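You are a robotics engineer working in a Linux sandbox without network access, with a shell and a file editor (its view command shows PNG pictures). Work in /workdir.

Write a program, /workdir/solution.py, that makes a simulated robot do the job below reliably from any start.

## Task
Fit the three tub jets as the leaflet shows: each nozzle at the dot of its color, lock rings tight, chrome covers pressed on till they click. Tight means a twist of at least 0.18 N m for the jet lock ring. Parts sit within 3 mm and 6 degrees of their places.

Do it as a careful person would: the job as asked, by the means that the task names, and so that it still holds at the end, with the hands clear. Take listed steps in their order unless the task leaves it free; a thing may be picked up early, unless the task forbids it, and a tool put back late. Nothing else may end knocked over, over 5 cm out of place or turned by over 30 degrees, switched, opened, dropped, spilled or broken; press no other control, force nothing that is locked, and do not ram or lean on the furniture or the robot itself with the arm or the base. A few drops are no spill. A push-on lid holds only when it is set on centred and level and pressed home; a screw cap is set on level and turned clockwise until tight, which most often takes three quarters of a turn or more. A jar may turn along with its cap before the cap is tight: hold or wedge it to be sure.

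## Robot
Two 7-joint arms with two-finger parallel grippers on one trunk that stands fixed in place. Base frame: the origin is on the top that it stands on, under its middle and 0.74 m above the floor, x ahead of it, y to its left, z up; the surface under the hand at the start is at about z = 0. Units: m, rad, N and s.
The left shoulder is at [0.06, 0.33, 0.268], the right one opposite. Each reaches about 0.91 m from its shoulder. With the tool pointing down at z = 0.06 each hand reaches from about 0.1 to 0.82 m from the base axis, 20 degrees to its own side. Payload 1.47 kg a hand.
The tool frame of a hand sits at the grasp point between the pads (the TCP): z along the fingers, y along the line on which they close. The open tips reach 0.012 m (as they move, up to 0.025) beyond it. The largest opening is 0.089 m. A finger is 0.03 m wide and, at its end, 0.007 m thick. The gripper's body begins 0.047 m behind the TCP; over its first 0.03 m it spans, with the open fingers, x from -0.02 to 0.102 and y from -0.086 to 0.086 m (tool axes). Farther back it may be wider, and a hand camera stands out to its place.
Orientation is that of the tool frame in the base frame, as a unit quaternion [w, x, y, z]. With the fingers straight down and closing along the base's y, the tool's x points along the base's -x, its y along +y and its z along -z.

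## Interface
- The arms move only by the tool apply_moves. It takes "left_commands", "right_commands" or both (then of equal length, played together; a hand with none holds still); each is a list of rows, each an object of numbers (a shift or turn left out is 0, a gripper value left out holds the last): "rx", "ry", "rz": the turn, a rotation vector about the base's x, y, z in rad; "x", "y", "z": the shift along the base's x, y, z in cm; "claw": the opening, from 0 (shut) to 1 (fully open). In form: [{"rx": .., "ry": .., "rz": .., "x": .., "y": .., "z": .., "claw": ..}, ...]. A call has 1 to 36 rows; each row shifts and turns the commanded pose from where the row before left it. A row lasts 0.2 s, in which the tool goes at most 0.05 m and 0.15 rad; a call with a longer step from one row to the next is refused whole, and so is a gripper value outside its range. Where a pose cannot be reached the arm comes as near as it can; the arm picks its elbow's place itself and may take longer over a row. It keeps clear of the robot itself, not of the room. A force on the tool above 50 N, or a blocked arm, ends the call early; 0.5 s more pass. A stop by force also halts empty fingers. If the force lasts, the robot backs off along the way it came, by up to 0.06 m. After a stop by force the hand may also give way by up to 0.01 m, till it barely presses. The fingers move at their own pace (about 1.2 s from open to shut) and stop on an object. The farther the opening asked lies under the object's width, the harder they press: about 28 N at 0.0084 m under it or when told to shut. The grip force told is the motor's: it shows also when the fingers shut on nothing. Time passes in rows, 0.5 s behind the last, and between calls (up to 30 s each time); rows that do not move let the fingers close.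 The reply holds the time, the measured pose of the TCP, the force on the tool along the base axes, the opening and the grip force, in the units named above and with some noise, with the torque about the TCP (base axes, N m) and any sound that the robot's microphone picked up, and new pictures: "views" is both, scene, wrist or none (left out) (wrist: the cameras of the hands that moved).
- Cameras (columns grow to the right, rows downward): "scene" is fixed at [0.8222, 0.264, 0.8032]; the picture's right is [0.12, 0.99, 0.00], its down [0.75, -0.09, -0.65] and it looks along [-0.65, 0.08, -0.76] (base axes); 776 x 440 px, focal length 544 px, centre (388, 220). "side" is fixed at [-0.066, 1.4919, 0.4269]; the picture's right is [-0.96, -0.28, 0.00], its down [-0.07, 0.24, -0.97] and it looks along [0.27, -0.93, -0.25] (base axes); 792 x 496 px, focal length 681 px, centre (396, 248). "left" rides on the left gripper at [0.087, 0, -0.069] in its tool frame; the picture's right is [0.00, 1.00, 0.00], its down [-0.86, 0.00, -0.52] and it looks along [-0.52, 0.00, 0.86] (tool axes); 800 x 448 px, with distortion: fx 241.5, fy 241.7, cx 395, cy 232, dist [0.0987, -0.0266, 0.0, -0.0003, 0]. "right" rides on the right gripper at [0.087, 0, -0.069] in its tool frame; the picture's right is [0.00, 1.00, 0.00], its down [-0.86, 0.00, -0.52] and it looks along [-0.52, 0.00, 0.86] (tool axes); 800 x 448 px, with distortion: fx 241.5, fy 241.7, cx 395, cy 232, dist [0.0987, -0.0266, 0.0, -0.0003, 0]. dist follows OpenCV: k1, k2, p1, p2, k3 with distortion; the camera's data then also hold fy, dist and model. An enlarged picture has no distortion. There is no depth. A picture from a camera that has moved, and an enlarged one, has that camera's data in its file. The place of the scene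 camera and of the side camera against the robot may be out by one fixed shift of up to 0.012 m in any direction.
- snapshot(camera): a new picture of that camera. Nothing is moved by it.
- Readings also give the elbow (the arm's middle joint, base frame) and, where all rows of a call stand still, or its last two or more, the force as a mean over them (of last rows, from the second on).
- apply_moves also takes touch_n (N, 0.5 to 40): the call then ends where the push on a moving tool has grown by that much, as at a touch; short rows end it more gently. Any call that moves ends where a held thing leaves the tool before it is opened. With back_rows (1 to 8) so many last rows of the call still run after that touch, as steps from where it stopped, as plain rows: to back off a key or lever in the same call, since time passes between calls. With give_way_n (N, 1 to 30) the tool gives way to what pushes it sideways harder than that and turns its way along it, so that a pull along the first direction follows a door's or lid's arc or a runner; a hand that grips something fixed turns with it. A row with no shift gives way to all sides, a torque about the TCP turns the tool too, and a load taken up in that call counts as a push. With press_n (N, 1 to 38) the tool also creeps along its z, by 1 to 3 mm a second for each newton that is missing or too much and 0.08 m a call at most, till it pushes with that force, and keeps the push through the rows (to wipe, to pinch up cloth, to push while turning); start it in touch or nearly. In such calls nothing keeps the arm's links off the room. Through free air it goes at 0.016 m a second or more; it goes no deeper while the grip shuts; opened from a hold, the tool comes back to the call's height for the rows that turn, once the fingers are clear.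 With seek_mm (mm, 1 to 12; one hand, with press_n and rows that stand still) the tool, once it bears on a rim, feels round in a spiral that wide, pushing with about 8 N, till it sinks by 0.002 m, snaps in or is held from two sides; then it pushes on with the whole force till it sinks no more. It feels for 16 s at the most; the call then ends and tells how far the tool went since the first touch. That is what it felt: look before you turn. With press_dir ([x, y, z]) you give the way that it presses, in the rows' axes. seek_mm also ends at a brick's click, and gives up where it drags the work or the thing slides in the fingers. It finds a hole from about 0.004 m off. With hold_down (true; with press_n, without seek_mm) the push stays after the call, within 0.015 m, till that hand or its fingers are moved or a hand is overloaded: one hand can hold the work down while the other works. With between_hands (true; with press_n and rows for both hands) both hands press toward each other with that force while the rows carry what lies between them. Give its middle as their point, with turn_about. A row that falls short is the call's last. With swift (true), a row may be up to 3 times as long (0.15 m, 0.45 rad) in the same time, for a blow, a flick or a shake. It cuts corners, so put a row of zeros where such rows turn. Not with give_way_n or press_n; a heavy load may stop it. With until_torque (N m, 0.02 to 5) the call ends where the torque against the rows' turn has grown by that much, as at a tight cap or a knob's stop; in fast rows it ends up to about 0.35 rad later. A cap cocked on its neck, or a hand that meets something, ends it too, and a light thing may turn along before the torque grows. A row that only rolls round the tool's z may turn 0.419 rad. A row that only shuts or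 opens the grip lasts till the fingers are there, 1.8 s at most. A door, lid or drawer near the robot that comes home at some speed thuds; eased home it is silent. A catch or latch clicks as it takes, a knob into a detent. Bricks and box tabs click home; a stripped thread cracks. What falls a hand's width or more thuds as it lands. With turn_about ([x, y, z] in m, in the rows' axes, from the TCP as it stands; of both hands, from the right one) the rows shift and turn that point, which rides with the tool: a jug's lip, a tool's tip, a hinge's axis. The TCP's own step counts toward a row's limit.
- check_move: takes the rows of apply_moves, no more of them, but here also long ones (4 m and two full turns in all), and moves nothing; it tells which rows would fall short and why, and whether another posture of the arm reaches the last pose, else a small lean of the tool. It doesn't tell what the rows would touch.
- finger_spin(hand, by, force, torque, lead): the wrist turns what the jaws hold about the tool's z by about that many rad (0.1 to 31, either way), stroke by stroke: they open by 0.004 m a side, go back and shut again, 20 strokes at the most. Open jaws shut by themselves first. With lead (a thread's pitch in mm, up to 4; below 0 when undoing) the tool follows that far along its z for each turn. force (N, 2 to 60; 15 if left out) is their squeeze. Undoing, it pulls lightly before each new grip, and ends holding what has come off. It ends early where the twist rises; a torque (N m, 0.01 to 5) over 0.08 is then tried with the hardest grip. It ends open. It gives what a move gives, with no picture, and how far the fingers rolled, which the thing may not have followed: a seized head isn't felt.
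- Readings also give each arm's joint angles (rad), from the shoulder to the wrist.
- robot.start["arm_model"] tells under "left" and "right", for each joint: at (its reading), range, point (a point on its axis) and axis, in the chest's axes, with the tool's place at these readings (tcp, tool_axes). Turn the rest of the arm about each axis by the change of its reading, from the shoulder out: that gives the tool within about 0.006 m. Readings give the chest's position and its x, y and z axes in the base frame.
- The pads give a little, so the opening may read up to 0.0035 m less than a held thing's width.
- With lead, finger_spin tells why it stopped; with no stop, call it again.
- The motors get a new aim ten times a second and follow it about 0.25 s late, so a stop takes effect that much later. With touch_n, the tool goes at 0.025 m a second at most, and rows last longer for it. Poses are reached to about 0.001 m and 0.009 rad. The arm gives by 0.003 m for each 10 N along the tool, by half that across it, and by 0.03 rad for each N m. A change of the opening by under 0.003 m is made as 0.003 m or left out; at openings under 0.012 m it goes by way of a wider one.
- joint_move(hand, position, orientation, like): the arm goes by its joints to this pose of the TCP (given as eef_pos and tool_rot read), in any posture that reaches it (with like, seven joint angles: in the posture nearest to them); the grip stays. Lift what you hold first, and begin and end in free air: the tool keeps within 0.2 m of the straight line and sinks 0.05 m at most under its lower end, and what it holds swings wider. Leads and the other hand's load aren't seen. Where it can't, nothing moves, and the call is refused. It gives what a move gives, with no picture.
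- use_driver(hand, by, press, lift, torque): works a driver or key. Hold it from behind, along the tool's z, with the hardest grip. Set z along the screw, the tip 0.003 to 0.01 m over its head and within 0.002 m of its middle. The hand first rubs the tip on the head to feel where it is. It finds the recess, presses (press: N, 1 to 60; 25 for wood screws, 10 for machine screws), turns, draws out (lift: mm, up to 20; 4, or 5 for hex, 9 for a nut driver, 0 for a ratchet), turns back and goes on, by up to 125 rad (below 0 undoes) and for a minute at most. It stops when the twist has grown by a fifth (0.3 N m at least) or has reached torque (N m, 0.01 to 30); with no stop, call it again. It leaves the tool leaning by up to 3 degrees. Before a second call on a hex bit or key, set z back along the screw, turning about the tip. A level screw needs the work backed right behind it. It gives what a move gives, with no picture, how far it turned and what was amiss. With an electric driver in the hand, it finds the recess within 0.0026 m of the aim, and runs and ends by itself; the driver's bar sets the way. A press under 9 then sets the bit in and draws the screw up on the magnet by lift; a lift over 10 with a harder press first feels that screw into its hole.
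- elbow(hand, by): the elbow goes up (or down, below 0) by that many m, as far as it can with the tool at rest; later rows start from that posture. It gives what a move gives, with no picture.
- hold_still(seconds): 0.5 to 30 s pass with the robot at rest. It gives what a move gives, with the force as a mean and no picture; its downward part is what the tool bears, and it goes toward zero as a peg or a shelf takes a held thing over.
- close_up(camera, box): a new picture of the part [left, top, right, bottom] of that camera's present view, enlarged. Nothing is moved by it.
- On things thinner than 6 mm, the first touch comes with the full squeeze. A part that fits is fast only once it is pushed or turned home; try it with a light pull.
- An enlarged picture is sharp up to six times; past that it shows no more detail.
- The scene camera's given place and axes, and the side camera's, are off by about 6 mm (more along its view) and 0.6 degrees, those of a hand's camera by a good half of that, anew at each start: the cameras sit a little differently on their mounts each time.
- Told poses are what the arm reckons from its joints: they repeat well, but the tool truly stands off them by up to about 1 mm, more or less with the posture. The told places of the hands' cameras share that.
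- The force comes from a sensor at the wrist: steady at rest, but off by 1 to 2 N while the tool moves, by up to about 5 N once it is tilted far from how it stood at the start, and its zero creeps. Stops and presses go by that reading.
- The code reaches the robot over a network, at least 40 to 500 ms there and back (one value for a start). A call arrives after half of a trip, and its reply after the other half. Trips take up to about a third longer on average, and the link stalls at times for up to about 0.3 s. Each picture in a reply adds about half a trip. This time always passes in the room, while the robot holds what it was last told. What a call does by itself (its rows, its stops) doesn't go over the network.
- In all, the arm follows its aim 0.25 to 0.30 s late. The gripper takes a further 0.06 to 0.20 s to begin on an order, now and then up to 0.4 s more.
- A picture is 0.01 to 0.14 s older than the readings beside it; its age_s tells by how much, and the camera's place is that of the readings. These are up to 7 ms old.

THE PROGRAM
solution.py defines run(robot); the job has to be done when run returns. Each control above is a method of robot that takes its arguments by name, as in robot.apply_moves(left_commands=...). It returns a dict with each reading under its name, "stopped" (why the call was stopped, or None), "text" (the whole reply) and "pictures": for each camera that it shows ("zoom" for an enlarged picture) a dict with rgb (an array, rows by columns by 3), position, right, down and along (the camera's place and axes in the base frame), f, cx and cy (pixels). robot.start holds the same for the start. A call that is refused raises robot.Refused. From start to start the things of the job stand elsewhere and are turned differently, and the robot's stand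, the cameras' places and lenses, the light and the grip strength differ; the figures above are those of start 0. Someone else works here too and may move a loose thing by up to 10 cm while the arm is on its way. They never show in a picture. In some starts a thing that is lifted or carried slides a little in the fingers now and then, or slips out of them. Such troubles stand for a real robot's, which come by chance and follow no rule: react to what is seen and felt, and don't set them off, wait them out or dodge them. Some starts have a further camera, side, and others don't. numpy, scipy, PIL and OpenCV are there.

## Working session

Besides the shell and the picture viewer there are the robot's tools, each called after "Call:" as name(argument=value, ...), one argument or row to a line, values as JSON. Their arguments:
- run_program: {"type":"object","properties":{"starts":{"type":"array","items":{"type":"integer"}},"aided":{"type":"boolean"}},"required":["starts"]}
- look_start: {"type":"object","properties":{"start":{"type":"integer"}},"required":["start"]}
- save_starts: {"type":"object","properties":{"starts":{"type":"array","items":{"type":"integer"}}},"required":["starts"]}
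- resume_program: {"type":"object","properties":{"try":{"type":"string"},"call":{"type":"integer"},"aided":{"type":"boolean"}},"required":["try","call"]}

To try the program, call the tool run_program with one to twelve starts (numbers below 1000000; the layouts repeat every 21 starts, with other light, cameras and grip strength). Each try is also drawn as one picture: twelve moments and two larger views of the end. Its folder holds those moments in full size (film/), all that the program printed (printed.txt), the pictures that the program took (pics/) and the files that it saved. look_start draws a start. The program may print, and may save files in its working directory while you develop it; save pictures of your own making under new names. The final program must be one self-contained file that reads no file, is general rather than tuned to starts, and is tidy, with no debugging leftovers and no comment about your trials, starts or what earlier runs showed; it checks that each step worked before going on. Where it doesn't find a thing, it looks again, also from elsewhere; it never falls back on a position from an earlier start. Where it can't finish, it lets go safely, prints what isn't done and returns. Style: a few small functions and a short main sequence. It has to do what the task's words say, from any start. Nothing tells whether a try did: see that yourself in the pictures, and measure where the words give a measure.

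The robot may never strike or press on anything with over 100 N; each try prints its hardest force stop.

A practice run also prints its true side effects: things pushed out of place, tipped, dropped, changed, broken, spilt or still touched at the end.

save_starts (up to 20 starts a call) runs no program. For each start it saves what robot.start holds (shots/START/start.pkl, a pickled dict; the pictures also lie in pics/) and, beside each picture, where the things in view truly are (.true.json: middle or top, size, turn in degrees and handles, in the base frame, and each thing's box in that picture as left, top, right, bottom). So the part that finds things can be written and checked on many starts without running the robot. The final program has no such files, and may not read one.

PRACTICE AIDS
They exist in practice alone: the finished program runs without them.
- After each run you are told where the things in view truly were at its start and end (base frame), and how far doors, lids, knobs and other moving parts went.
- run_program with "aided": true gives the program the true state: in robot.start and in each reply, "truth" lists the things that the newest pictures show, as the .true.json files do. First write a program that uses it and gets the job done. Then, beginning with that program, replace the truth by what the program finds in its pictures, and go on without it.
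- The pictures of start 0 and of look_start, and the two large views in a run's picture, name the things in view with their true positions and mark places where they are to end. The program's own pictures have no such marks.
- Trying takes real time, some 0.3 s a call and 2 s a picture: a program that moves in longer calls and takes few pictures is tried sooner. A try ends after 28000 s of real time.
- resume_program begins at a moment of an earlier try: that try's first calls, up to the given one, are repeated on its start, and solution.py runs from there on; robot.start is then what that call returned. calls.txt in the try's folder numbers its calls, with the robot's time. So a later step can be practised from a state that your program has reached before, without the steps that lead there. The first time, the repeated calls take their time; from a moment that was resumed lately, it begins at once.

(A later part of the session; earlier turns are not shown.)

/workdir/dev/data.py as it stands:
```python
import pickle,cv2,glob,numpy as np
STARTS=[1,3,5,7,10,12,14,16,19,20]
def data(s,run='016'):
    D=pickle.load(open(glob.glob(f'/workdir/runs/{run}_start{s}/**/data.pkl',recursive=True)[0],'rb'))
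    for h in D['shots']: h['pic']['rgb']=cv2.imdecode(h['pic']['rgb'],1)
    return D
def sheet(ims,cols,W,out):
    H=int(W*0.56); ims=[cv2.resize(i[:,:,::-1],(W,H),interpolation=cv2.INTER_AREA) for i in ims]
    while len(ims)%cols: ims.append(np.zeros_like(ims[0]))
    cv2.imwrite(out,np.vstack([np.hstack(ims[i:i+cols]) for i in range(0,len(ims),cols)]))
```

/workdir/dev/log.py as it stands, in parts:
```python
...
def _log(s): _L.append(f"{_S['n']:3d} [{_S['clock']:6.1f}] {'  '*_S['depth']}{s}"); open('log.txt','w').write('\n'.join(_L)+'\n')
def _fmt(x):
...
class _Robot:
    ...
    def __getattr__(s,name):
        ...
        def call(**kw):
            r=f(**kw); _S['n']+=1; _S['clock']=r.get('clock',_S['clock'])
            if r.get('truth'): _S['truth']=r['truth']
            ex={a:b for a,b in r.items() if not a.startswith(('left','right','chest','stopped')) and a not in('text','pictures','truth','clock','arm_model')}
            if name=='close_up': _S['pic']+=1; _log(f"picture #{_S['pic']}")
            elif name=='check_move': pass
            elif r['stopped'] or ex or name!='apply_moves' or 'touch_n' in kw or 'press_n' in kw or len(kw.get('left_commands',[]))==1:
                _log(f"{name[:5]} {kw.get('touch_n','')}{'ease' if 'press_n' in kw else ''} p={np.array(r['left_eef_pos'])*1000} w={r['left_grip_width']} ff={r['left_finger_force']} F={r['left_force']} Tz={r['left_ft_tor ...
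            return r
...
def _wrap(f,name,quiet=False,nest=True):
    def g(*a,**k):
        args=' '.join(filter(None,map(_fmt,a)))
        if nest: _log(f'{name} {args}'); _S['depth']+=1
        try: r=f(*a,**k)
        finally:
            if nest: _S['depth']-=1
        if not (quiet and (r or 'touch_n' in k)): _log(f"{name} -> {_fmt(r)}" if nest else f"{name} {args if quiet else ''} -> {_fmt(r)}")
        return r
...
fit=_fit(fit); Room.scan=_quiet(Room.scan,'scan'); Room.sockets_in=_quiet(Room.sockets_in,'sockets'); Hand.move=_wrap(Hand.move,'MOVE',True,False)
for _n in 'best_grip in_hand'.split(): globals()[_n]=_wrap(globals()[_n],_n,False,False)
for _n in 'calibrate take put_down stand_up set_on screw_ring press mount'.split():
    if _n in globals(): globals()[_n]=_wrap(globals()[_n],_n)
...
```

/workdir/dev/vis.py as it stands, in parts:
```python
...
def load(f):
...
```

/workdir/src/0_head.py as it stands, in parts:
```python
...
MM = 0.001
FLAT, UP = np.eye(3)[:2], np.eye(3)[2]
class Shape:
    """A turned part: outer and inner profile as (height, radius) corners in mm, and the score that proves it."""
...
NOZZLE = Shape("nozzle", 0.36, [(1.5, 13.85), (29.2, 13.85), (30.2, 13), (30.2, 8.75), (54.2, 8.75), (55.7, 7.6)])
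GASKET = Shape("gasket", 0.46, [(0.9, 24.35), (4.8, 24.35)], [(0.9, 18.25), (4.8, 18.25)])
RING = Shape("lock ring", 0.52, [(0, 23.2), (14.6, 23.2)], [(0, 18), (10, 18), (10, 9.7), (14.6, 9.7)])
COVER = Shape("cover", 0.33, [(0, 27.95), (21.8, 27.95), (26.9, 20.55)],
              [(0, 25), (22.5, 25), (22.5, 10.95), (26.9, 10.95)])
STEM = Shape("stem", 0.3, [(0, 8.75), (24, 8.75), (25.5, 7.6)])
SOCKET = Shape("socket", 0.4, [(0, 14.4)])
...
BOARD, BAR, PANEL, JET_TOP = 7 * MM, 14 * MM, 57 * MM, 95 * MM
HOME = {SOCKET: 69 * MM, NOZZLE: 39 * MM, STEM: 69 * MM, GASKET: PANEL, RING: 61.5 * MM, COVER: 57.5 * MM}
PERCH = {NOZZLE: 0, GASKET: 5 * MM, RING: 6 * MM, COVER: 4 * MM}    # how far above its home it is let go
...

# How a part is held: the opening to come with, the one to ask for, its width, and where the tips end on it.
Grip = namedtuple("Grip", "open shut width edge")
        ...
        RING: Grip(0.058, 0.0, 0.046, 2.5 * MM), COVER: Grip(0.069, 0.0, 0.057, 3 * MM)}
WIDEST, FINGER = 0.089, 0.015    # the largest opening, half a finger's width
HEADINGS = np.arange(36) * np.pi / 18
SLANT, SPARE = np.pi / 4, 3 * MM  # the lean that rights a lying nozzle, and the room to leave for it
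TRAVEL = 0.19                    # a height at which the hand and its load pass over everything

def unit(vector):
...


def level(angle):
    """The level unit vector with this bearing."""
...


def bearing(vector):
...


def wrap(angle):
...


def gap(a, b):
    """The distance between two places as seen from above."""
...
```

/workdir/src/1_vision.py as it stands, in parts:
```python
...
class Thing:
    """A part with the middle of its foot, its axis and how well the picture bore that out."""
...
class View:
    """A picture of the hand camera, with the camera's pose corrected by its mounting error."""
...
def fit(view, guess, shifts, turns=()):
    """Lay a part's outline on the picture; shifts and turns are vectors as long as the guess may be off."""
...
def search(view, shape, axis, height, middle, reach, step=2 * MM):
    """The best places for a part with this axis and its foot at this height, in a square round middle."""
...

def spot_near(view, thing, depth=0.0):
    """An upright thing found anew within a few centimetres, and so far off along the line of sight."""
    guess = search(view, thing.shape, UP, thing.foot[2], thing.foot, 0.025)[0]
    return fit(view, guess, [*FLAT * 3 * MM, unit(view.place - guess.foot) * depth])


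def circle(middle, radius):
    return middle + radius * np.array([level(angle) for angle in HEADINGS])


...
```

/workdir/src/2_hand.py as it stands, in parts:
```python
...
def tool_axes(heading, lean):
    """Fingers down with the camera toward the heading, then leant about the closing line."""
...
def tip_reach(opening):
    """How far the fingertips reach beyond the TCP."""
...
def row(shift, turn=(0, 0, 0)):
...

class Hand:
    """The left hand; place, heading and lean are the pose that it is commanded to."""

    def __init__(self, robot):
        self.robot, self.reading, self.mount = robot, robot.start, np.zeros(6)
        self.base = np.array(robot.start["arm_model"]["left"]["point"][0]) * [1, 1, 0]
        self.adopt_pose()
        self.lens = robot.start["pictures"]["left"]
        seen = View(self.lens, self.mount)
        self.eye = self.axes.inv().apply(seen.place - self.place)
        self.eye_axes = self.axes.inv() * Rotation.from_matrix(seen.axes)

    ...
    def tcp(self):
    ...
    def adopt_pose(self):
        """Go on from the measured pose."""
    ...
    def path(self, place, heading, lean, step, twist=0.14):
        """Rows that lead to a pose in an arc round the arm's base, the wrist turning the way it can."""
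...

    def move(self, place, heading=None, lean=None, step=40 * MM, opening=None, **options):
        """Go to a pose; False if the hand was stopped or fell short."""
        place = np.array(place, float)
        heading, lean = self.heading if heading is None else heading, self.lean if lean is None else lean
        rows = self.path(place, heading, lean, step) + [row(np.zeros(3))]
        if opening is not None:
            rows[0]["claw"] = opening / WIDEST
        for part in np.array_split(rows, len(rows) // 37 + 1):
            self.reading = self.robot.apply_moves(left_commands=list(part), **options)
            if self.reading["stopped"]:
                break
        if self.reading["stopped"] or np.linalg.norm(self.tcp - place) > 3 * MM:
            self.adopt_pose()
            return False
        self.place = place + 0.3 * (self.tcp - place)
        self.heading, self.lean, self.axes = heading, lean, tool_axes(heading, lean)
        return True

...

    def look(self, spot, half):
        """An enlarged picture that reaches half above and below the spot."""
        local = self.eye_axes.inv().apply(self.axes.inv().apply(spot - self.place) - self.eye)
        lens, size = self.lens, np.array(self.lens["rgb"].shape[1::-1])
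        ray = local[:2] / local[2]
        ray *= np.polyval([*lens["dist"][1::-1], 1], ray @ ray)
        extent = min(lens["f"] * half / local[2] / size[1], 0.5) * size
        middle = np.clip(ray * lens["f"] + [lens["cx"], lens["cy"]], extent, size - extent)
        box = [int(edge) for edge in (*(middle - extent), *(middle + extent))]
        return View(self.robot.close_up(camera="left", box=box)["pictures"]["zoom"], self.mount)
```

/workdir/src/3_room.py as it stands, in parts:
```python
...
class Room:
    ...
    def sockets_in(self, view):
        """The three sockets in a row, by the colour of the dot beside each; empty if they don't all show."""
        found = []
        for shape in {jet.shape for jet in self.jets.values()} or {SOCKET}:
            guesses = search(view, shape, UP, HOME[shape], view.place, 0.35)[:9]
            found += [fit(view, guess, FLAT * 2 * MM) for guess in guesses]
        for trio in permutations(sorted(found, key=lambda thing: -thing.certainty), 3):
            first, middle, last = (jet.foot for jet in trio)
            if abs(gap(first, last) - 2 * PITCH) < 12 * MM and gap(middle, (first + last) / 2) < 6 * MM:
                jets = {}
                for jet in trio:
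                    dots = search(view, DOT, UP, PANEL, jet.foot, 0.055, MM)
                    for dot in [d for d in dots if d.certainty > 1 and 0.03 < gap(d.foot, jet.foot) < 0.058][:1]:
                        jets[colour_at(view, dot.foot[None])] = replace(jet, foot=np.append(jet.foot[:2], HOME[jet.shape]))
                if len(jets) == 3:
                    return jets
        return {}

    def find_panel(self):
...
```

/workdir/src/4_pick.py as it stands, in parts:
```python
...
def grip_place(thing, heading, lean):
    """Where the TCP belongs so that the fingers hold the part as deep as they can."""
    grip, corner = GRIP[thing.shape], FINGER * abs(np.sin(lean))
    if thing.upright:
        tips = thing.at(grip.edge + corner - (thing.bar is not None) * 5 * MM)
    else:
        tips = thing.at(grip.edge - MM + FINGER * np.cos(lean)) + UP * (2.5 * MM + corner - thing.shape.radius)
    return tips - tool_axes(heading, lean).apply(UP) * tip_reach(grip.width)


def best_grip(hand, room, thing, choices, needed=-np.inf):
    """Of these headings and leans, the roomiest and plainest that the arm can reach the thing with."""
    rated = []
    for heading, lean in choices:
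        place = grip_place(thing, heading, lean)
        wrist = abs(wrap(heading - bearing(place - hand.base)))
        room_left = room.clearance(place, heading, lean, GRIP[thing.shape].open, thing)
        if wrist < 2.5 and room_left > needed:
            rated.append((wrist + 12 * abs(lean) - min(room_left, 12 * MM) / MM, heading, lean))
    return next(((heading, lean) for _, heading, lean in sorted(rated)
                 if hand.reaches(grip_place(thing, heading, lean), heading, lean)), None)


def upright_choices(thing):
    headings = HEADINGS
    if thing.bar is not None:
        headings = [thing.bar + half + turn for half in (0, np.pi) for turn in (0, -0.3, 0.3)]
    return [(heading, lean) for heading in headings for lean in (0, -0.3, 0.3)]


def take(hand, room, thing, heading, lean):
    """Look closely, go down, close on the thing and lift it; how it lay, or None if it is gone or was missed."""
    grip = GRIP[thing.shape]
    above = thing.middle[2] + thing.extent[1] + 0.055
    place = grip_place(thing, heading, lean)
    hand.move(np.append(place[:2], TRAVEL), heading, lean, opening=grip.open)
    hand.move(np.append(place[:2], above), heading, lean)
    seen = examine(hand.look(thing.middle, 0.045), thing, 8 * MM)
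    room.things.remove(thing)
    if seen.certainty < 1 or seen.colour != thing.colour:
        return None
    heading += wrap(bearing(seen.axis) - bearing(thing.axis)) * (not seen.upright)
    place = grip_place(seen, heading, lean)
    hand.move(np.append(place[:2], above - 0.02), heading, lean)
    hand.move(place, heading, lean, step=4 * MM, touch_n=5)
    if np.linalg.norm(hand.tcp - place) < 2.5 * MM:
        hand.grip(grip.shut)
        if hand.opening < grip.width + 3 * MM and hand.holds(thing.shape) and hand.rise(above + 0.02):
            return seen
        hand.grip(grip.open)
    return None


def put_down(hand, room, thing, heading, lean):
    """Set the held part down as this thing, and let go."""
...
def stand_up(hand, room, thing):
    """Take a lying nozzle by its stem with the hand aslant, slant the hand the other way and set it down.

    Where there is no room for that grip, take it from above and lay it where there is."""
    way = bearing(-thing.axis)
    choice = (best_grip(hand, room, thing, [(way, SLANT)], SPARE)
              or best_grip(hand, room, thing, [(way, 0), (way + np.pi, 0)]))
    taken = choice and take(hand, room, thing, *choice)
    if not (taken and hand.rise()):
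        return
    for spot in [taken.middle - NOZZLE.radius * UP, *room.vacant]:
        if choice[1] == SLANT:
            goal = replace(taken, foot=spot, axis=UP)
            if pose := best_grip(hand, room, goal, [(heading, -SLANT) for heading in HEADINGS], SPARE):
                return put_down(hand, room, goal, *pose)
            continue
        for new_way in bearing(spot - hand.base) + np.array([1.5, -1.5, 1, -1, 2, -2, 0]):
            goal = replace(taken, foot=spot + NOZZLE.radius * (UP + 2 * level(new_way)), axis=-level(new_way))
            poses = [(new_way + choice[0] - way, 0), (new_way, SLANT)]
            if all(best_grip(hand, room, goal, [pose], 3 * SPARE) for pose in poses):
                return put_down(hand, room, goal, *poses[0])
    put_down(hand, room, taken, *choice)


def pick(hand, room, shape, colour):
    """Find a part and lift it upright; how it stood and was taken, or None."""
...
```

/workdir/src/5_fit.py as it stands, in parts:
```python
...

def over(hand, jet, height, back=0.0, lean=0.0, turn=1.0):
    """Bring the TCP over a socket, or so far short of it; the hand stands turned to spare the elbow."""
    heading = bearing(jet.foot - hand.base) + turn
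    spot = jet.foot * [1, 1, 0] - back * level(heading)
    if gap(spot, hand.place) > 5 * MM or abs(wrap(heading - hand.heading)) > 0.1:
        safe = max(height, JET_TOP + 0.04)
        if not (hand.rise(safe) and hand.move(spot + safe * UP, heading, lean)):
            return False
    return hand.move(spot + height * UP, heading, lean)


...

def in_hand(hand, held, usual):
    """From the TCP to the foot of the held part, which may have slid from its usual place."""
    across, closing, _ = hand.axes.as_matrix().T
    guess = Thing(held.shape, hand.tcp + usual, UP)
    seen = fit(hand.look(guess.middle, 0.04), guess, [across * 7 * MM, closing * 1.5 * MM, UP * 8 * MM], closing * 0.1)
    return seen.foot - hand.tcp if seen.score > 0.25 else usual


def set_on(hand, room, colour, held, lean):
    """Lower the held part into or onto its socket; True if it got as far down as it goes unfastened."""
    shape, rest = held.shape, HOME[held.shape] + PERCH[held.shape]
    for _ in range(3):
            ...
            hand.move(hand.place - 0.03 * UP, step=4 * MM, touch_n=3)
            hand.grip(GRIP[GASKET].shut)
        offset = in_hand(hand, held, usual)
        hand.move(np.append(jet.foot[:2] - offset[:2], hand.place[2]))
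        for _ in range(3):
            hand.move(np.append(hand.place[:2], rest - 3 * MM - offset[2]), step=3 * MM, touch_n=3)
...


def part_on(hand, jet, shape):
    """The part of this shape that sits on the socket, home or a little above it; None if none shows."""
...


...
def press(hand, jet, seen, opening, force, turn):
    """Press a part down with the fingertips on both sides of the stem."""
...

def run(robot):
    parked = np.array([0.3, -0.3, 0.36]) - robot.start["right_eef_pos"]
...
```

```bash
cd /workdir && cat > dev/k2.py <<'EOF'
from env import *
M=pickle.load(open('/workdir/shots/3/start.pkl','rb'))['arm_model']['left']
at,P,A,RG=(np.array(M[k]) for k in ('at','point','axis','range')); Z=np.array([0,0,0.268])
def fk(q):
    R=np.eye(3); t=np.zeros(3); pts=[]
    for i in range(7):
        pts.append(R@P[i]+t+Z)
        r=Rotation.from_rotvec(unit(A[i])*(q[i]-at[i])).as_matrix(); t=R@(P[i]-r@P[i])+t; R=R@r
    return R@np.array(M['tcp'])+t+Z, R@np.array(M['tool_axes']).T, np.array(pts)
def ik(p,h,l):
    az=bearing(p-[.06,.33,0]); T=tool_axes(h,l); best=None
    for q1 in (-az,-az-0.8,-az+.8):
        q0=np.array([q1,-0.5,0,2.4,0,1.3-l,wrap(h-az)])
        def res(q):
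            t,R,_=fk(q); return np.r_[(t-p)*1000,(Rotation.from_matrix(R)*T.inv()).as_rotvec()*200,q[2]*.3]
        s=least_squares(res,np.clip(q0,RG[:,0]+.01,RG[:,1]-.01),bounds=RG.T)
        if best is None or s.cost<best.cost: best=s
    return best.x,np.linalg.norm(best.fun[:6]),fk(best.x)[2][3]
def D(p,h,l):
    z=tool_axes(h,l).apply(UP); v=p-.247*z-[.06,.33,.268]; a=v@z; return np.hypot(np.linalg.norm(v-a*z)-.077,a)
if __name__=='__main__':
    t,R,pts=fk([-0.613,-1.957,-1.571,3.159,-1.562,1.962,-0.497]); print(t,np.linalg.norm(pts[4]-pts[0]),pts[3])
    L=Thing(NOZZLE,np.array([.1375,.5014,.0139]),-level(0.094))
    for name,t,h,l in [('lying',L,.094,SLANT),('lying',L,.094,0),('lying',L,.094,-.3),('lying',L,.094,-.5)]+[(f'up{x,y}',Thing(NOZZLE,np.array([x,y,0]),UP),bearing(np.array([x-.06,y-.33])),l) for x,y in ((.116,.491),(.108,.438)) for l in (0,-.3,-.5)]+[('ring mid',Thing(RING,np.array([.253,.35,.062]),UP),1,0),('gask',Thing(GASKET,np.array([.213,.135,.014]),UP),0,0)]:
        for dz in (0,0.16):
            p=grip_place(t,h,l)+dz*UP; q,e,el=ik(p,h,l); print(name,round(l,2),dz,'D %.3f'%D(p,h,l),np.round(q,2),'err %.1f'%e,np.round(el,2))
EOF
cd dev; python3 k2.py
```

```text
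[0.0894 0.5    0.04  ] 0.13399291353426138 [-0.1923  0.2168  0.1576]
lying 0.79 0 D 0.152 [-2.23 -0.17 -0.    3.04  0.82  0.95 -2.86] err 0.0 [0.06 0.33 0.57]
lying 0.79 0.16 D 0.191 [-2.39 -0.85 -0.    2.92  0.56  1.65 -2.42] err 0.0 [0.2 0.2 0.5]
lying 0 0 D 0.093 [-0.62 -1.75 -1.58  3.16 -1.57  1.76 -0.51] err 3.9 [-0.21  0.21  0.21]
lying 0 0.16 D 0.191 [-1.39 -1.22  0.    2.97  0.    1.39 -1.3 ] err 0.0 [0.01 0.08 0.42]
lying -0.3 0 D 0.132 [-1.12 -0.49 -0.    3.15 -0.41  0.69 -0.68] err 0.0 [0.02 0.25 0.55]
lying -0.3 0.16 D 0.215 [-1.01 -1.    0.    2.88 -0.24  1.45 -0.87] err 0.0 [-0.05  0.15  0.47]
lying -0.5 0 D 0.170 [-0.94 -0.28  0.    3.01 -0.51  0.83 -0.42] err 0.0 [0.04 0.3  0.56]
lying -0.5 0.16 D 0.236 [-0.84 -0.79 -0.    2.8  -0.33  1.52 -0.66] err 0.0 [-0.05  0.2   0.51]
up(0.116, 0.491) 0 0 D 0.101 [-0.46 -1.72 -1.33  3.16 -1.33  1.71  0.79] err 0.0 [-0.22  0.25  0.24]
up(0.116, 0.491) 0 0.16 D 0.218 [-1.24 -1.2  -0.    2.87  0.    1.47  0.  ] err 0.0 [-0.02  0.09  0.42]
up(0.116, 0.491) -0.3 0 D 0.185 [-1.24 -0.46 -0.    2.99  0.    0.92  0.  ] err 0.0 [0.03 0.25 0.55]
up(0.116, 0.491) -0.3 0.16 D 0.276 [-1.24 -0.79 -0.    2.68  0.    1.56  0.  ] err 0.0 [0.   0.17 0.51]
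up(0.116, 0.491) -0.5 0 D 0.238 [-1.24 -0.22  0.    2.81  0.    1.05  0.  ] err 0.0 [0.06 0.32 0.57]
up(0.116, 0.491) -0.5 0.16 D 0.312 [-1.24 -0.56  0.    2.55  0.    1.65  0.  ] err 0.0 [0.02 0.23 0.54]
up(0.108, 0.438) 0 0 D 0.055 [-0.33 -2.02 -1.33  3.16 -1.24  2.09  0.89] err 26.8 [-0.21  0.29  0.15]
up(0.108, 0.438) 0 0.16 D 0.201 [-1.15 -1.49 -0.    2.93  0.    1.7   0.  ] err 0.0 [-0.06  0.07  0.34]
up(0.108, 0.438) -0.3 0 D 0.135 [-1.15 -0.77 -0.    3.15  0.    1.06  0.  ] err 0.0 [-0.01  0.18  0.52]
up(0.108, 0.438) -0.3 0.16 D 0.246 [-1.15 -1.03 -0.    2.78  0.    1.7   0.  ] err 0.0 [-0.03  0.12  0.46]
up(0.108, 0.438) -0.5 0 D 0.187 [-1.15 -0.43 -0.    2.98  0.    1.09  0.  ] err 0.0 [0.03 0.26 0.56]
up(0.108, 0.438) -0.5 0.16 D 0.276 [-1.15 -0.77  0.    2.68  0.    1.74  0.  ] err 0.0 [-0.01  0.18  0.51]
ring mid 0 0 D 0.135 [-0.1  -0.89 -0.    3.15  0.    0.88  0.9 ] err 0.0 [-0.13  0.31  0.49]
ring mid 0 0.16 D 0.255 [-0.1  -1.07  0.    2.75  0.    1.46  0.9 ] err 0.0 [-0.17  0.31  0.46]
gask 0 0 D 0.172 [ 0.91 -0.33 -0.    3.03  0.    0.44  0.91] err 0.0 [0.03 0.36 0.56]
gask 0 0.16 D 0.247 [ 0.91 -0.8   0.    2.78  0.    1.16  0.91] err 0.0 [-0.05  0.47  0.51]
```

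```bash
cd /workdir && cat > dev/m1.py <<'EOF'
from env import *
from vis import load
import re,os
def pics(run): return sorted(glob.glob(f'/workdir/runs/{run}/pics/*_zoom.png'),key=lambda f:int(os.path.basename(f).split('_')[0]))
models={'top':(Shape('stem',.4,[(0,8.75),(1.5,7.6)]),.0935),'mid':(Shape('stem',.4,[(0,8.75),(9,8.75),(10.5,7.6)]),.0845),'full':(Shape('stem',.4,[(0,8.75),(24,8.75),(25.5,7.6)]),.0695)}
ims=[]
for run in ('021_start0','021_start1','021_start3','021_start6'):
    L=open(f'/workdir/runs/{run}/log.txt').read().split('\n'); fs=pics(run); ref={}; done=set()
    m=np.array(eval([l for l in L if 'camera mount' in l][0].split('mount')[1]))
    for i,l in enumerate(L):
        g=re.search(r'set_on (\w+) <(\w+)',l)
        if not g or g.groups() in done: continue
        done.add(g.groups())
        j=next(j for j in range(i,i+5) if 'picture #' in L[j]); k=int(L[j].split('#')[1])
        if g[2]=='nozzle': ref[g[1]]=np.array(re.search(r'\[ *([\d. ]+)\] ax',L[j+1])[1].split(),float)/1000
        v=View(load(fs[k-1]),m); out=[]
        for n,(sh,z) in models.items():
            t=spot_near(v,Thing(sh,np.r_[ref[g[1]][:2],z],UP)); out.append(f"{n} {np.round((t.foot-ref[g[1]])[:2]*1000,1)} {t.score:.2f}")
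        print(run[4:],g[1],g[2],' | '.join(out))
        if g[2]!='nozzle': ims.append(v.rgb)
sheet(ims[:12],4,450,'/workdir/dev/a.png')
EOF
cd dev; python3 m1.py
```

```text
start0 grey nozzle top [10.6  3.3] 0.22 | mid [9.1 3.3] 0.24 | full [9.4 1. ] 0.22
start0 yellow nozzle top [7.7 7.4] 0.23 | mid [8.5 6.8] 0.26 | full [8.5 6.8] 0.25
start0 blue nozzle top [-2.5 10.2] 0.24 | mid [-3.6 11.2] 0.31 | full [4.7 8.1] 0.26
start0 grey gasket top [-0.1  0.3] 0.70 | mid [10.6 10.5] 0.20 | full [-0.1  0.3] 0.64
start1 grey nozzle top [4.6 7.1] 0.23 | mid [7.5 1. ] 0.25 | full [6.7 0.1] 0.25
start1 yellow nozzle top [0.9 8.7] 0.26 | mid [6.1 4.1] 0.23 | full [5.8 2.2] 0.28
start1 blue nozzle top [4.1 8.5] 0.21 | mid [4. 8.] 0.24 | full [3.8 5.6] 0.24
start1 grey gasket top [11.2 10.5] 0.24 | mid [11.2 10.4] 0.21 | full [ 0.6 -0.4] 0.57
start1 yellow gasket top [0.5 0.4] 0.70 | mid [0.5 0.4] 0.58 | full [0.5 0.4] 0.67
start3 grey nozzle top [11.1  0.6] 0.22 | mid [11.4  0.7] 0.19 | full [9.4 6.8] 0.23
start3 blue nozzle top [2.  9.8] 0.24 | mid [9.2 8.2] 0.24 | full [6.1 2.8] 0.25
start3 grey gasket top [ 0.2 -0.4] 0.56 | mid [14.1  5.6] 0.26 | full [ 0.2 -0.4] 0.55
start3 blue gasket top [0.3 0.3] 0.74 | mid [0.3 0.3] 0.59 | full [0.3 0.4] 0.64
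start3 grey lock top [ 0.2 -0.4] 0.51 | mid [ 0.2 -0.4] 0.45 | full [ 0.3 -0.4] 0.58
start3 grey cover top [ 0.3 -1.2] 0.57 | mid [ 3.8 -0.1] 0.30 | full [ 0.3 -1.2] 0.54
start6 blue nozzle top [-1.8  9.4] 0.25 | mid [4.5 8.5] 0.22 | full [4.5 8.3] 0.24
start6 yellow nozzle top [ 4.6 13.8] 0.22 | mid [ 5.2 13.8] 0.20 | full [6.9 5.3] 0.18
start6 grey nozzle top [9.6 3.4] 0.19 | mid [9.  0.9] 0.21 | full [8.9 1. ] 0.23
start6 yellow gasket top [-0.   0.2] 0.65 | mid [-0.   0.1] 0.53 | full [0.  0.2] 0.58
start6 grey gasket top [ 0.1 -0.3] 0.45 | mid [ 0.1 -0.2] 0.40 | full [ 0.2 -0.2] 0.51
start6 grey lock top [ 0.1 -0.5] 0.40 | mid [ 0.1 -0.5] 0.36 | full [ 0.1 -0.5] 0.47
start6 grey cover top [ 0.5 -0.4] 0.48 | mid [3.4 1.5] 0.28 | full [ 0.5 -0.4] 0.49
```

View /workdir/dev/a.png

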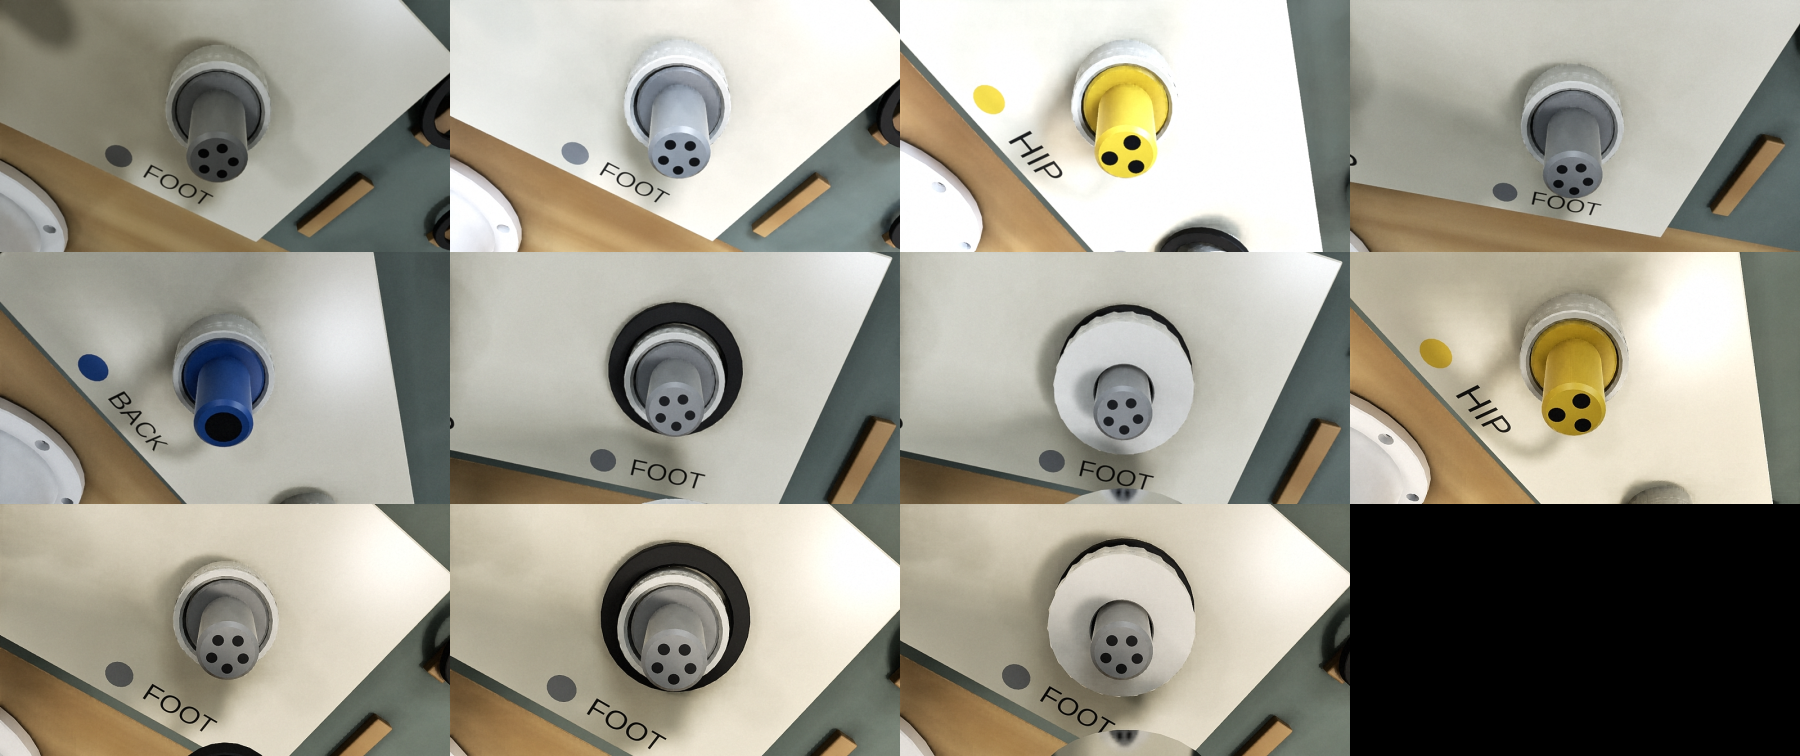

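```bash
cd /workdir && cat > dev/ed.py <<'EOF'
def sub(f,a,b):
    f='/workdir/'+f; s=open(f).read(); assert s.count(a)==1,(f,a,s.count(a)); open(f,'w').write(s.replace(a,b))
def between(f,a,b,new):
    f='/workdir/'+f; s=open(f).read(); i=s.index(a); j=s.index(b,i) if b else len(s); open(f,'w').write(s[:i]+new+s[j:])
EOF
cd dev && python3 - <<'EOF'
from ed import *
sub('src/0_head.py','STEM = Shape("stem", 0.3,','STEM = Shape("stem", 0.34,')
sub('src/0_head.py','STEM: 69 * MM','STEM: 69.5 * MM')
between('src/0_head.py','# How a part is held','WIDEST, FINGER','''# How a part is held: the opening to come with, the one to ask for, its width, where the tips end on it,
# and the opening with which the tips press on its top.
Grip = namedtuple("Grip", "open shut width edge press")
GRIP = {NOZZLE: Grip(0.036, 0.0, 0.018, 33 * MM, 0.0), GASKET: Grip(0.058, 0.034, 0.034, 0.5 * MM, 0.04),
        RING: Grip(0.058, 0.0, 0.046, 2.5 * MM, 0.024), COVER: Grip(0.069, 0.0, 0.057, 3 * MM, 0.024)}
''')
between('src/1_vision.py','def spot_near','def circle','''def spot_near(view, thing, depth=0.0):
    """An upright thing found anew within a few centimetres, and so far off along the line of sight."""
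    guesses = search(view, thing.shape, UP, thing.foot[2], thing.foot, 0.025, MM)[:3]
    fits = [fit(view, guess, [*FLAT * 2 * MM, unit(view.place - guess.foot) * depth]) for guess in guesses]
    return max(fits, key=lambda seen: seen.score, default=replace(thing, score=0))


''')
between('src/2_hand.py','    def move(self','    def look(self','''    def send(self, rows, **options):
        self.reading = self.robot.apply_moves(left_commands=list(rows), **options)
        self.heard += self.reading.get("heard") or ""

    def move(self, place, heading=None, lean=None, step=40 * MM, opening=None, **options):
        """Go to a pose; False if the hand was stopped or fell short."""
        heading, lean = self.heading if heading is None else heading, self.lean if lean is None else lean
        for _ in range(2):
            rows = self.path(place, heading, lean, step) + [STILL]
            if opening is not None:
                rows[0]["claw"] = opening / WIDEST
            for part in np.array_split(rows, len(rows) // 37 + 1):
                self.send(part, **options)
                if self.reading["stopped"]:
                    break
            miss = self.tcp - place
            if self.reading["stopped"] or np.linalg.norm(miss) > 6 * MM:
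                break
            self.place = self.tcp - np.clip(0.7 * miss, -0.4 * MM, 0.4 * MM)
            self.heading, self.lean, self.axes = heading, lean, tool_axes(heading, lean)
            if np.linalg.norm(miss) < 1.5 * MM:
                return True
        self.adopt_pose()
        return False

    def rise(self, height=TRAVEL):
        """Go straight up to this height, if below it."""
        return self.place[2] > height - 2 * MM or self.move(np.append(self.place[:2], height))

    def reaches(self, place, heading, lean):
        """Whether the arm can come down to this pose from the travel height."""
        rows = self.path(np.append(place[:2], TRAVEL), heading, lean, step=60 * MM, twist=0.3)
        rows += [row((place[2] - TRAVEL) / 8 * UP)] * 8
        return "every row is in reach" in self.robot.check_move(left_commands=rows)["text"]

    def cramp(self, place, heading, lean):
        """How much nearer the shoulder this pose puts the wrist than the folded arm likes."""
        fingers = tool_axes(heading, lean).apply(UP)
        wrist = place - 0.247 * fingers - self.base - 0.268 * UP
        return max(0.134 - np.hypot(np.linalg.norm(np.cross(wrist, fingers)) - 0.077, wrist @ fingers), 0)

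    def grip(self, opening):
        self.send([{"claw": opening / WIDEST}])

    def holds(self, shape):
        return self.opening > GRIP[shape].width - 4 * MM and self.reading["left_finger_force"] > 1

    def ease_down(self, force):
        """Press down for a moment, giving way sideways, so that a chamfer can centre what is held."""
        self.send([STILL] * 8, press_n=force, press_dir=[0, 0, -1], give_way_n=1.5)
        self.adopt_pose()

''')
sub('src/2_hand.py','''

class Hand:''','''

STILL = row(np.zeros(3))


class Hand:''')
sub('src/2_hand.py','self.robot, self.reading, self.mount = robot, robot.start, np.zeros(6)','self.robot, self.reading, self.mount, self.heard = robot, robot.start, np.zeros(6), ""')
sub('src/3_room.py','''            found += [fit(view, guess, FLAT * 2 * MM) for guess in guesses]''','''            found += [seen for guess in guesses if (seen := fit(view, guess, FLAT * 2 * MM)).certainty > 1]''')
sub('src/3_room.py','gap(middle, (first + last) / 2) < 6 * MM','gap(middle, (first + last) / 2) < 3 * MM')
sub('src/4_pick.py','''        tips = thing.at(grip.edge - MM + FINGER * np.cos(lean)) + UP * (2.5 * MM + corner - thing.shape.radius)
    return tips - tool_axes(heading, lean).apply(UP) * tip_reach(grip.width)''','''        tips = thing.at(grip.edge - MM + FINGER * np.cos(lean) + 22 * MM * max(fingers @ thing.axis, 0))
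        tips += UP * (2.5 * MM + corner - thing.shape.radius)
    return tips - fingers * tip_reach(grip.width)''')
sub('src/4_pick.py','''    grip, corner = GRIP[thing.shape], FINGER * abs(np.sin(lean))''','''    grip, corner, fingers = GRIP[thing.shape], FINGER * abs(np.sin(lean)), tool_axes(heading, lean).apply(UP)''')
sub('src/4_pick.py','''            rated.append((wrist + 12 * abs(lean) - min(room_left, 12 * MM) / MM, heading, lean))''','''            cost = wrist + 25 * abs(lean) + (0.4 * hand.cramp(place, heading, lean) - min(room_left, 12 * MM)) / MM
            rated.append((cost, heading, lean))''')
between('src/4_pick.py','def upright_choices','def take','''def upright_choices(thing):
    """A gasket is taken across its bar, and with straight fingers, since it springs out of leaning ones."""
    headings = HEADINGS
    if thing.bar is not None:
        headings = [thing.bar + half + turn for half in (0, np.pi) for turn in (0, -0.2, 0.2)]
    return [(heading, lean) for heading in headings for lean in ((0,) if thing.shape is GASKET else LEANS)]


''')
sub('src/0_head.py','HEADINGS = np.arange(36) * np.pi / 18','HEADINGS, LEANS = np.arange(36) * np.pi / 18, (0, -0.3, 0.3)')
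sub('src/4_pick.py','grip.width + 3 * MM','grip.width + 4 * MM')
sub('src/4_pick.py','[(way, 0), (way + np.pi, 0)]','[(way + half, lean) for half in (0, np.pi) for lean in LEANS]')
sub('src/4_pick.py','poses = [(new_way + choice[0] - way, 0), (new_way, SLANT)]','poses = [(new_way + choice[0] - way, choice[1]), (new_way, SLANT)]')
between('src/5_fit.py','def over(','def in_hand','''def over(hand, jet, height, turn=0.8, lean=0.0, back=0.0):
    """Bring the TCP over a socket, or so far short of it, with the wrist so far turned."""
    heading = bearing(jet.foot - hand.base) + turn
    spot, clear = jet.foot * [1, 1, 0] - back * level(heading), max(height, ABOVE_JETS)
    return (hand.rise(clear) and hand.move(spot + clear * UP, heading, lean)
            and (height == clear or hand.move(spot + height * UP)))


def hover(hand, room, colour, height, lean):
    """Carry the held part to just short of its socket and see where that is now; None if it isn't found."""
    for turn in (0.8, -0.8, 0):
        jet = room.jets[colour]
        if not over(hand, jet, height, turn, lean, back=0.04):
            return None
        seen = spot_near(hand.look(jet.middle, 0.045), jet)
        if seen.certainty > 1:
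            jet.foot = seen.foot
            return jet
        if turn < 0:
            room.find_panel()
    return None


''')
sub('src/0_head.py','TRAVEL = 0.19                    # a height at which the hand and its load pass over everything','ABOVE_JETS, TRAVEL = 0.135, 0.19  # heights at which the empty hand, and any load too, pass over everything')
sub('src/5_fit.py','''            hand.grip(GRIP[GASKET].shut)
''','''            hand.grip(GRIP[GASKET].shut)
            if not hand.holds(GASKET):
                return False
''')
between('src/5_fit.py','def part_on','def run(','''def press(hand, jet, shape, force, turn=0.8):
    """Press on a part's top with the fingertips; how far above its home they came to rest."""
    opening = GRIP[shape].press
    home = HOME[shape] + shape.height + tip_reach(opening)
    hand.rise(ABOVE_JETS)
    hand.grip(opening)
    if over(hand, jet, home + 0.02, turn):
        hand.move(np.append(jet.foot[:2], home - 0.016), step=2 * MM, touch_n=force)
    return hand.tcp[2] - home


def surround(hand, jet, tips, opening, turn=0.8):
    """Lower the open fingers on both sides of what sits on a socket, till their tips are at this height."""
    hand.rise(ABOVE_JETS)
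    hand.grip(opening)
    place = np.append(jet.foot[:2], tips + tip_reach(0.046))
    return over(hand, jet, place[2] + 0.025, turn) and hand.move(place, step=4 * MM, touch_n=5)


def centre(hand, jet, shape, tips):
    """Close the fingers from two sides on a part that hangs askew, which shifts it onto the socket's axis."""
    for turn in (0.8, -0.8):
        if surround(hand, jet, tips, 2 * shape.radius + 0.024, turn):
            hand.grip(2 * shape.radius)
            hand.grip(GRIP[shape].open)


def seat_nozzle(hand, jet, height):
    jet.shape, jet.foot = STEM, np.append(jet.foot[:2], HOME[STEM])
    return height < 2 * MM or press(hand, jet, NOZZLE, 15) < 2 * MM


def seat_gasket(hand, jet, height):
    for force in (20, 30, 30, 40):
        if height > 12 * MM or force > 20:
            centre(hand, jet, GASKET, PANEL + 2 * MM)
        heights = [press(hand, jet, GASKET, force, turn) for turn in (0.8, -0.8)]
        if max(np.abs(heights)) < 2.2 * MM:
            return True
    return False


def screw_ring(hand, jet, height):
    for _ in range(4):
        tight = False
        if surround(hand, jet, HOME[RING] + np.clip(height, 0, 9 * MM) + 5 * MM, GRIP[RING].open):
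            hand.reading = hand.robot.finger_spin(hand="left", by=28, force=20, torque=0.25, lead=2)
            hand.adopt_pose()
            tight = "torque asked" in (hand.reading["stopped"] or "")
        height = press(hand, jet, RING, 4)
        if tight and abs(height) < 2.2 * MM:
            return True
    return False


def click_cover(hand, jet, height):
    for force, turn in ((30, 0.8), (40, -0.8), (40, 0)):
        if "snap" not in hand.heard:
            height = press(hand, jet, COVER, force, turn)
    return "snap" in hand.heard and abs(height) < 2.2 * MM


def mount(hand, room, colour, shape, fasten):
    """Fetch one part, put it on its socket, feel that it is there, and fasten it."""
    for _ in range(4):
        picked = pick(hand, room, shape, colour)
        if not picked:
            break
        held, heading, lean = picked
        hand.heard = ""
        if not set_on(hand, room, colour, held, lean) and hand.holds(shape):
            put_down(hand, room, held, heading, lean)
            continue
        hand.grip(GRIP[shape].open)
        if shape is NOZZLE:
            room.vacant.append(held.foot)
        height = press(hand, room.jets[colour], shape, 4)
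        if height > -2 * MM:
            return fasten(hand, room.jets[colour], height)
    return False


''')
sub('dev/log.py',"'calibrate take put_down stand_up set_on screw_ring press mount'","'calibrate take put_down stand_up set_on centre mount'")
sub('dev/log.py',"'best_grip in_hand'","'best_grip in_hand press'")
sub('dev/log.py',"{name} {args if quiet else ''} ->","{name} {args if quiet else _fmt(a[2:]) if name=='press' else ''} ->")
sub('dev/log.py',"or len(kw.get('left_commands',[]))==1:","or (len(kw.get('left_commands',[]))==1 and r['left_finger_force']>1 and r['left_grip_width']>0.005):")
sub('dev/log.py',"            elif name=='check_move': pass","            elif name=='check_move':\n                if 'every row' not in r['text']: _log('check '+r['text'][26:170])")
EOF
cd .. && dev/build.sh log.py && python3 -c "import ast;ast.parse(open('solution.py').read())" && cd dev && python3 m1.py | grep -v nozzle | cut -c1-200 | awk -F'|' '{print substr($1,1,20) $3}'
```

```text
start0 grey gasket t full [-0.1  0.3] 0.64
start1 grey gasket t full [ 0.6 -0.4] 0.57
start1 yellow gasket full [0.5 0.4] 0.67
start3 grey gasket t full [ 0.2 -0.4] 0.56
start3 blue gasket t full [0.3 0.4] 0.64
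start3 grey lock top full [ 0.3 -0.4] 0.58
start3 grey cover to full [ 0.3 -1.2] 0.54
start6 yellow gasket full [0.  0.2] 0.58
start6 grey gasket t full [ 0.2 -0.2] 0.51
start6 grey lock top full [ 0.1 -0.4] 0.47
start6 grey cover to full [ 0.5 -0.4] 0.49
```

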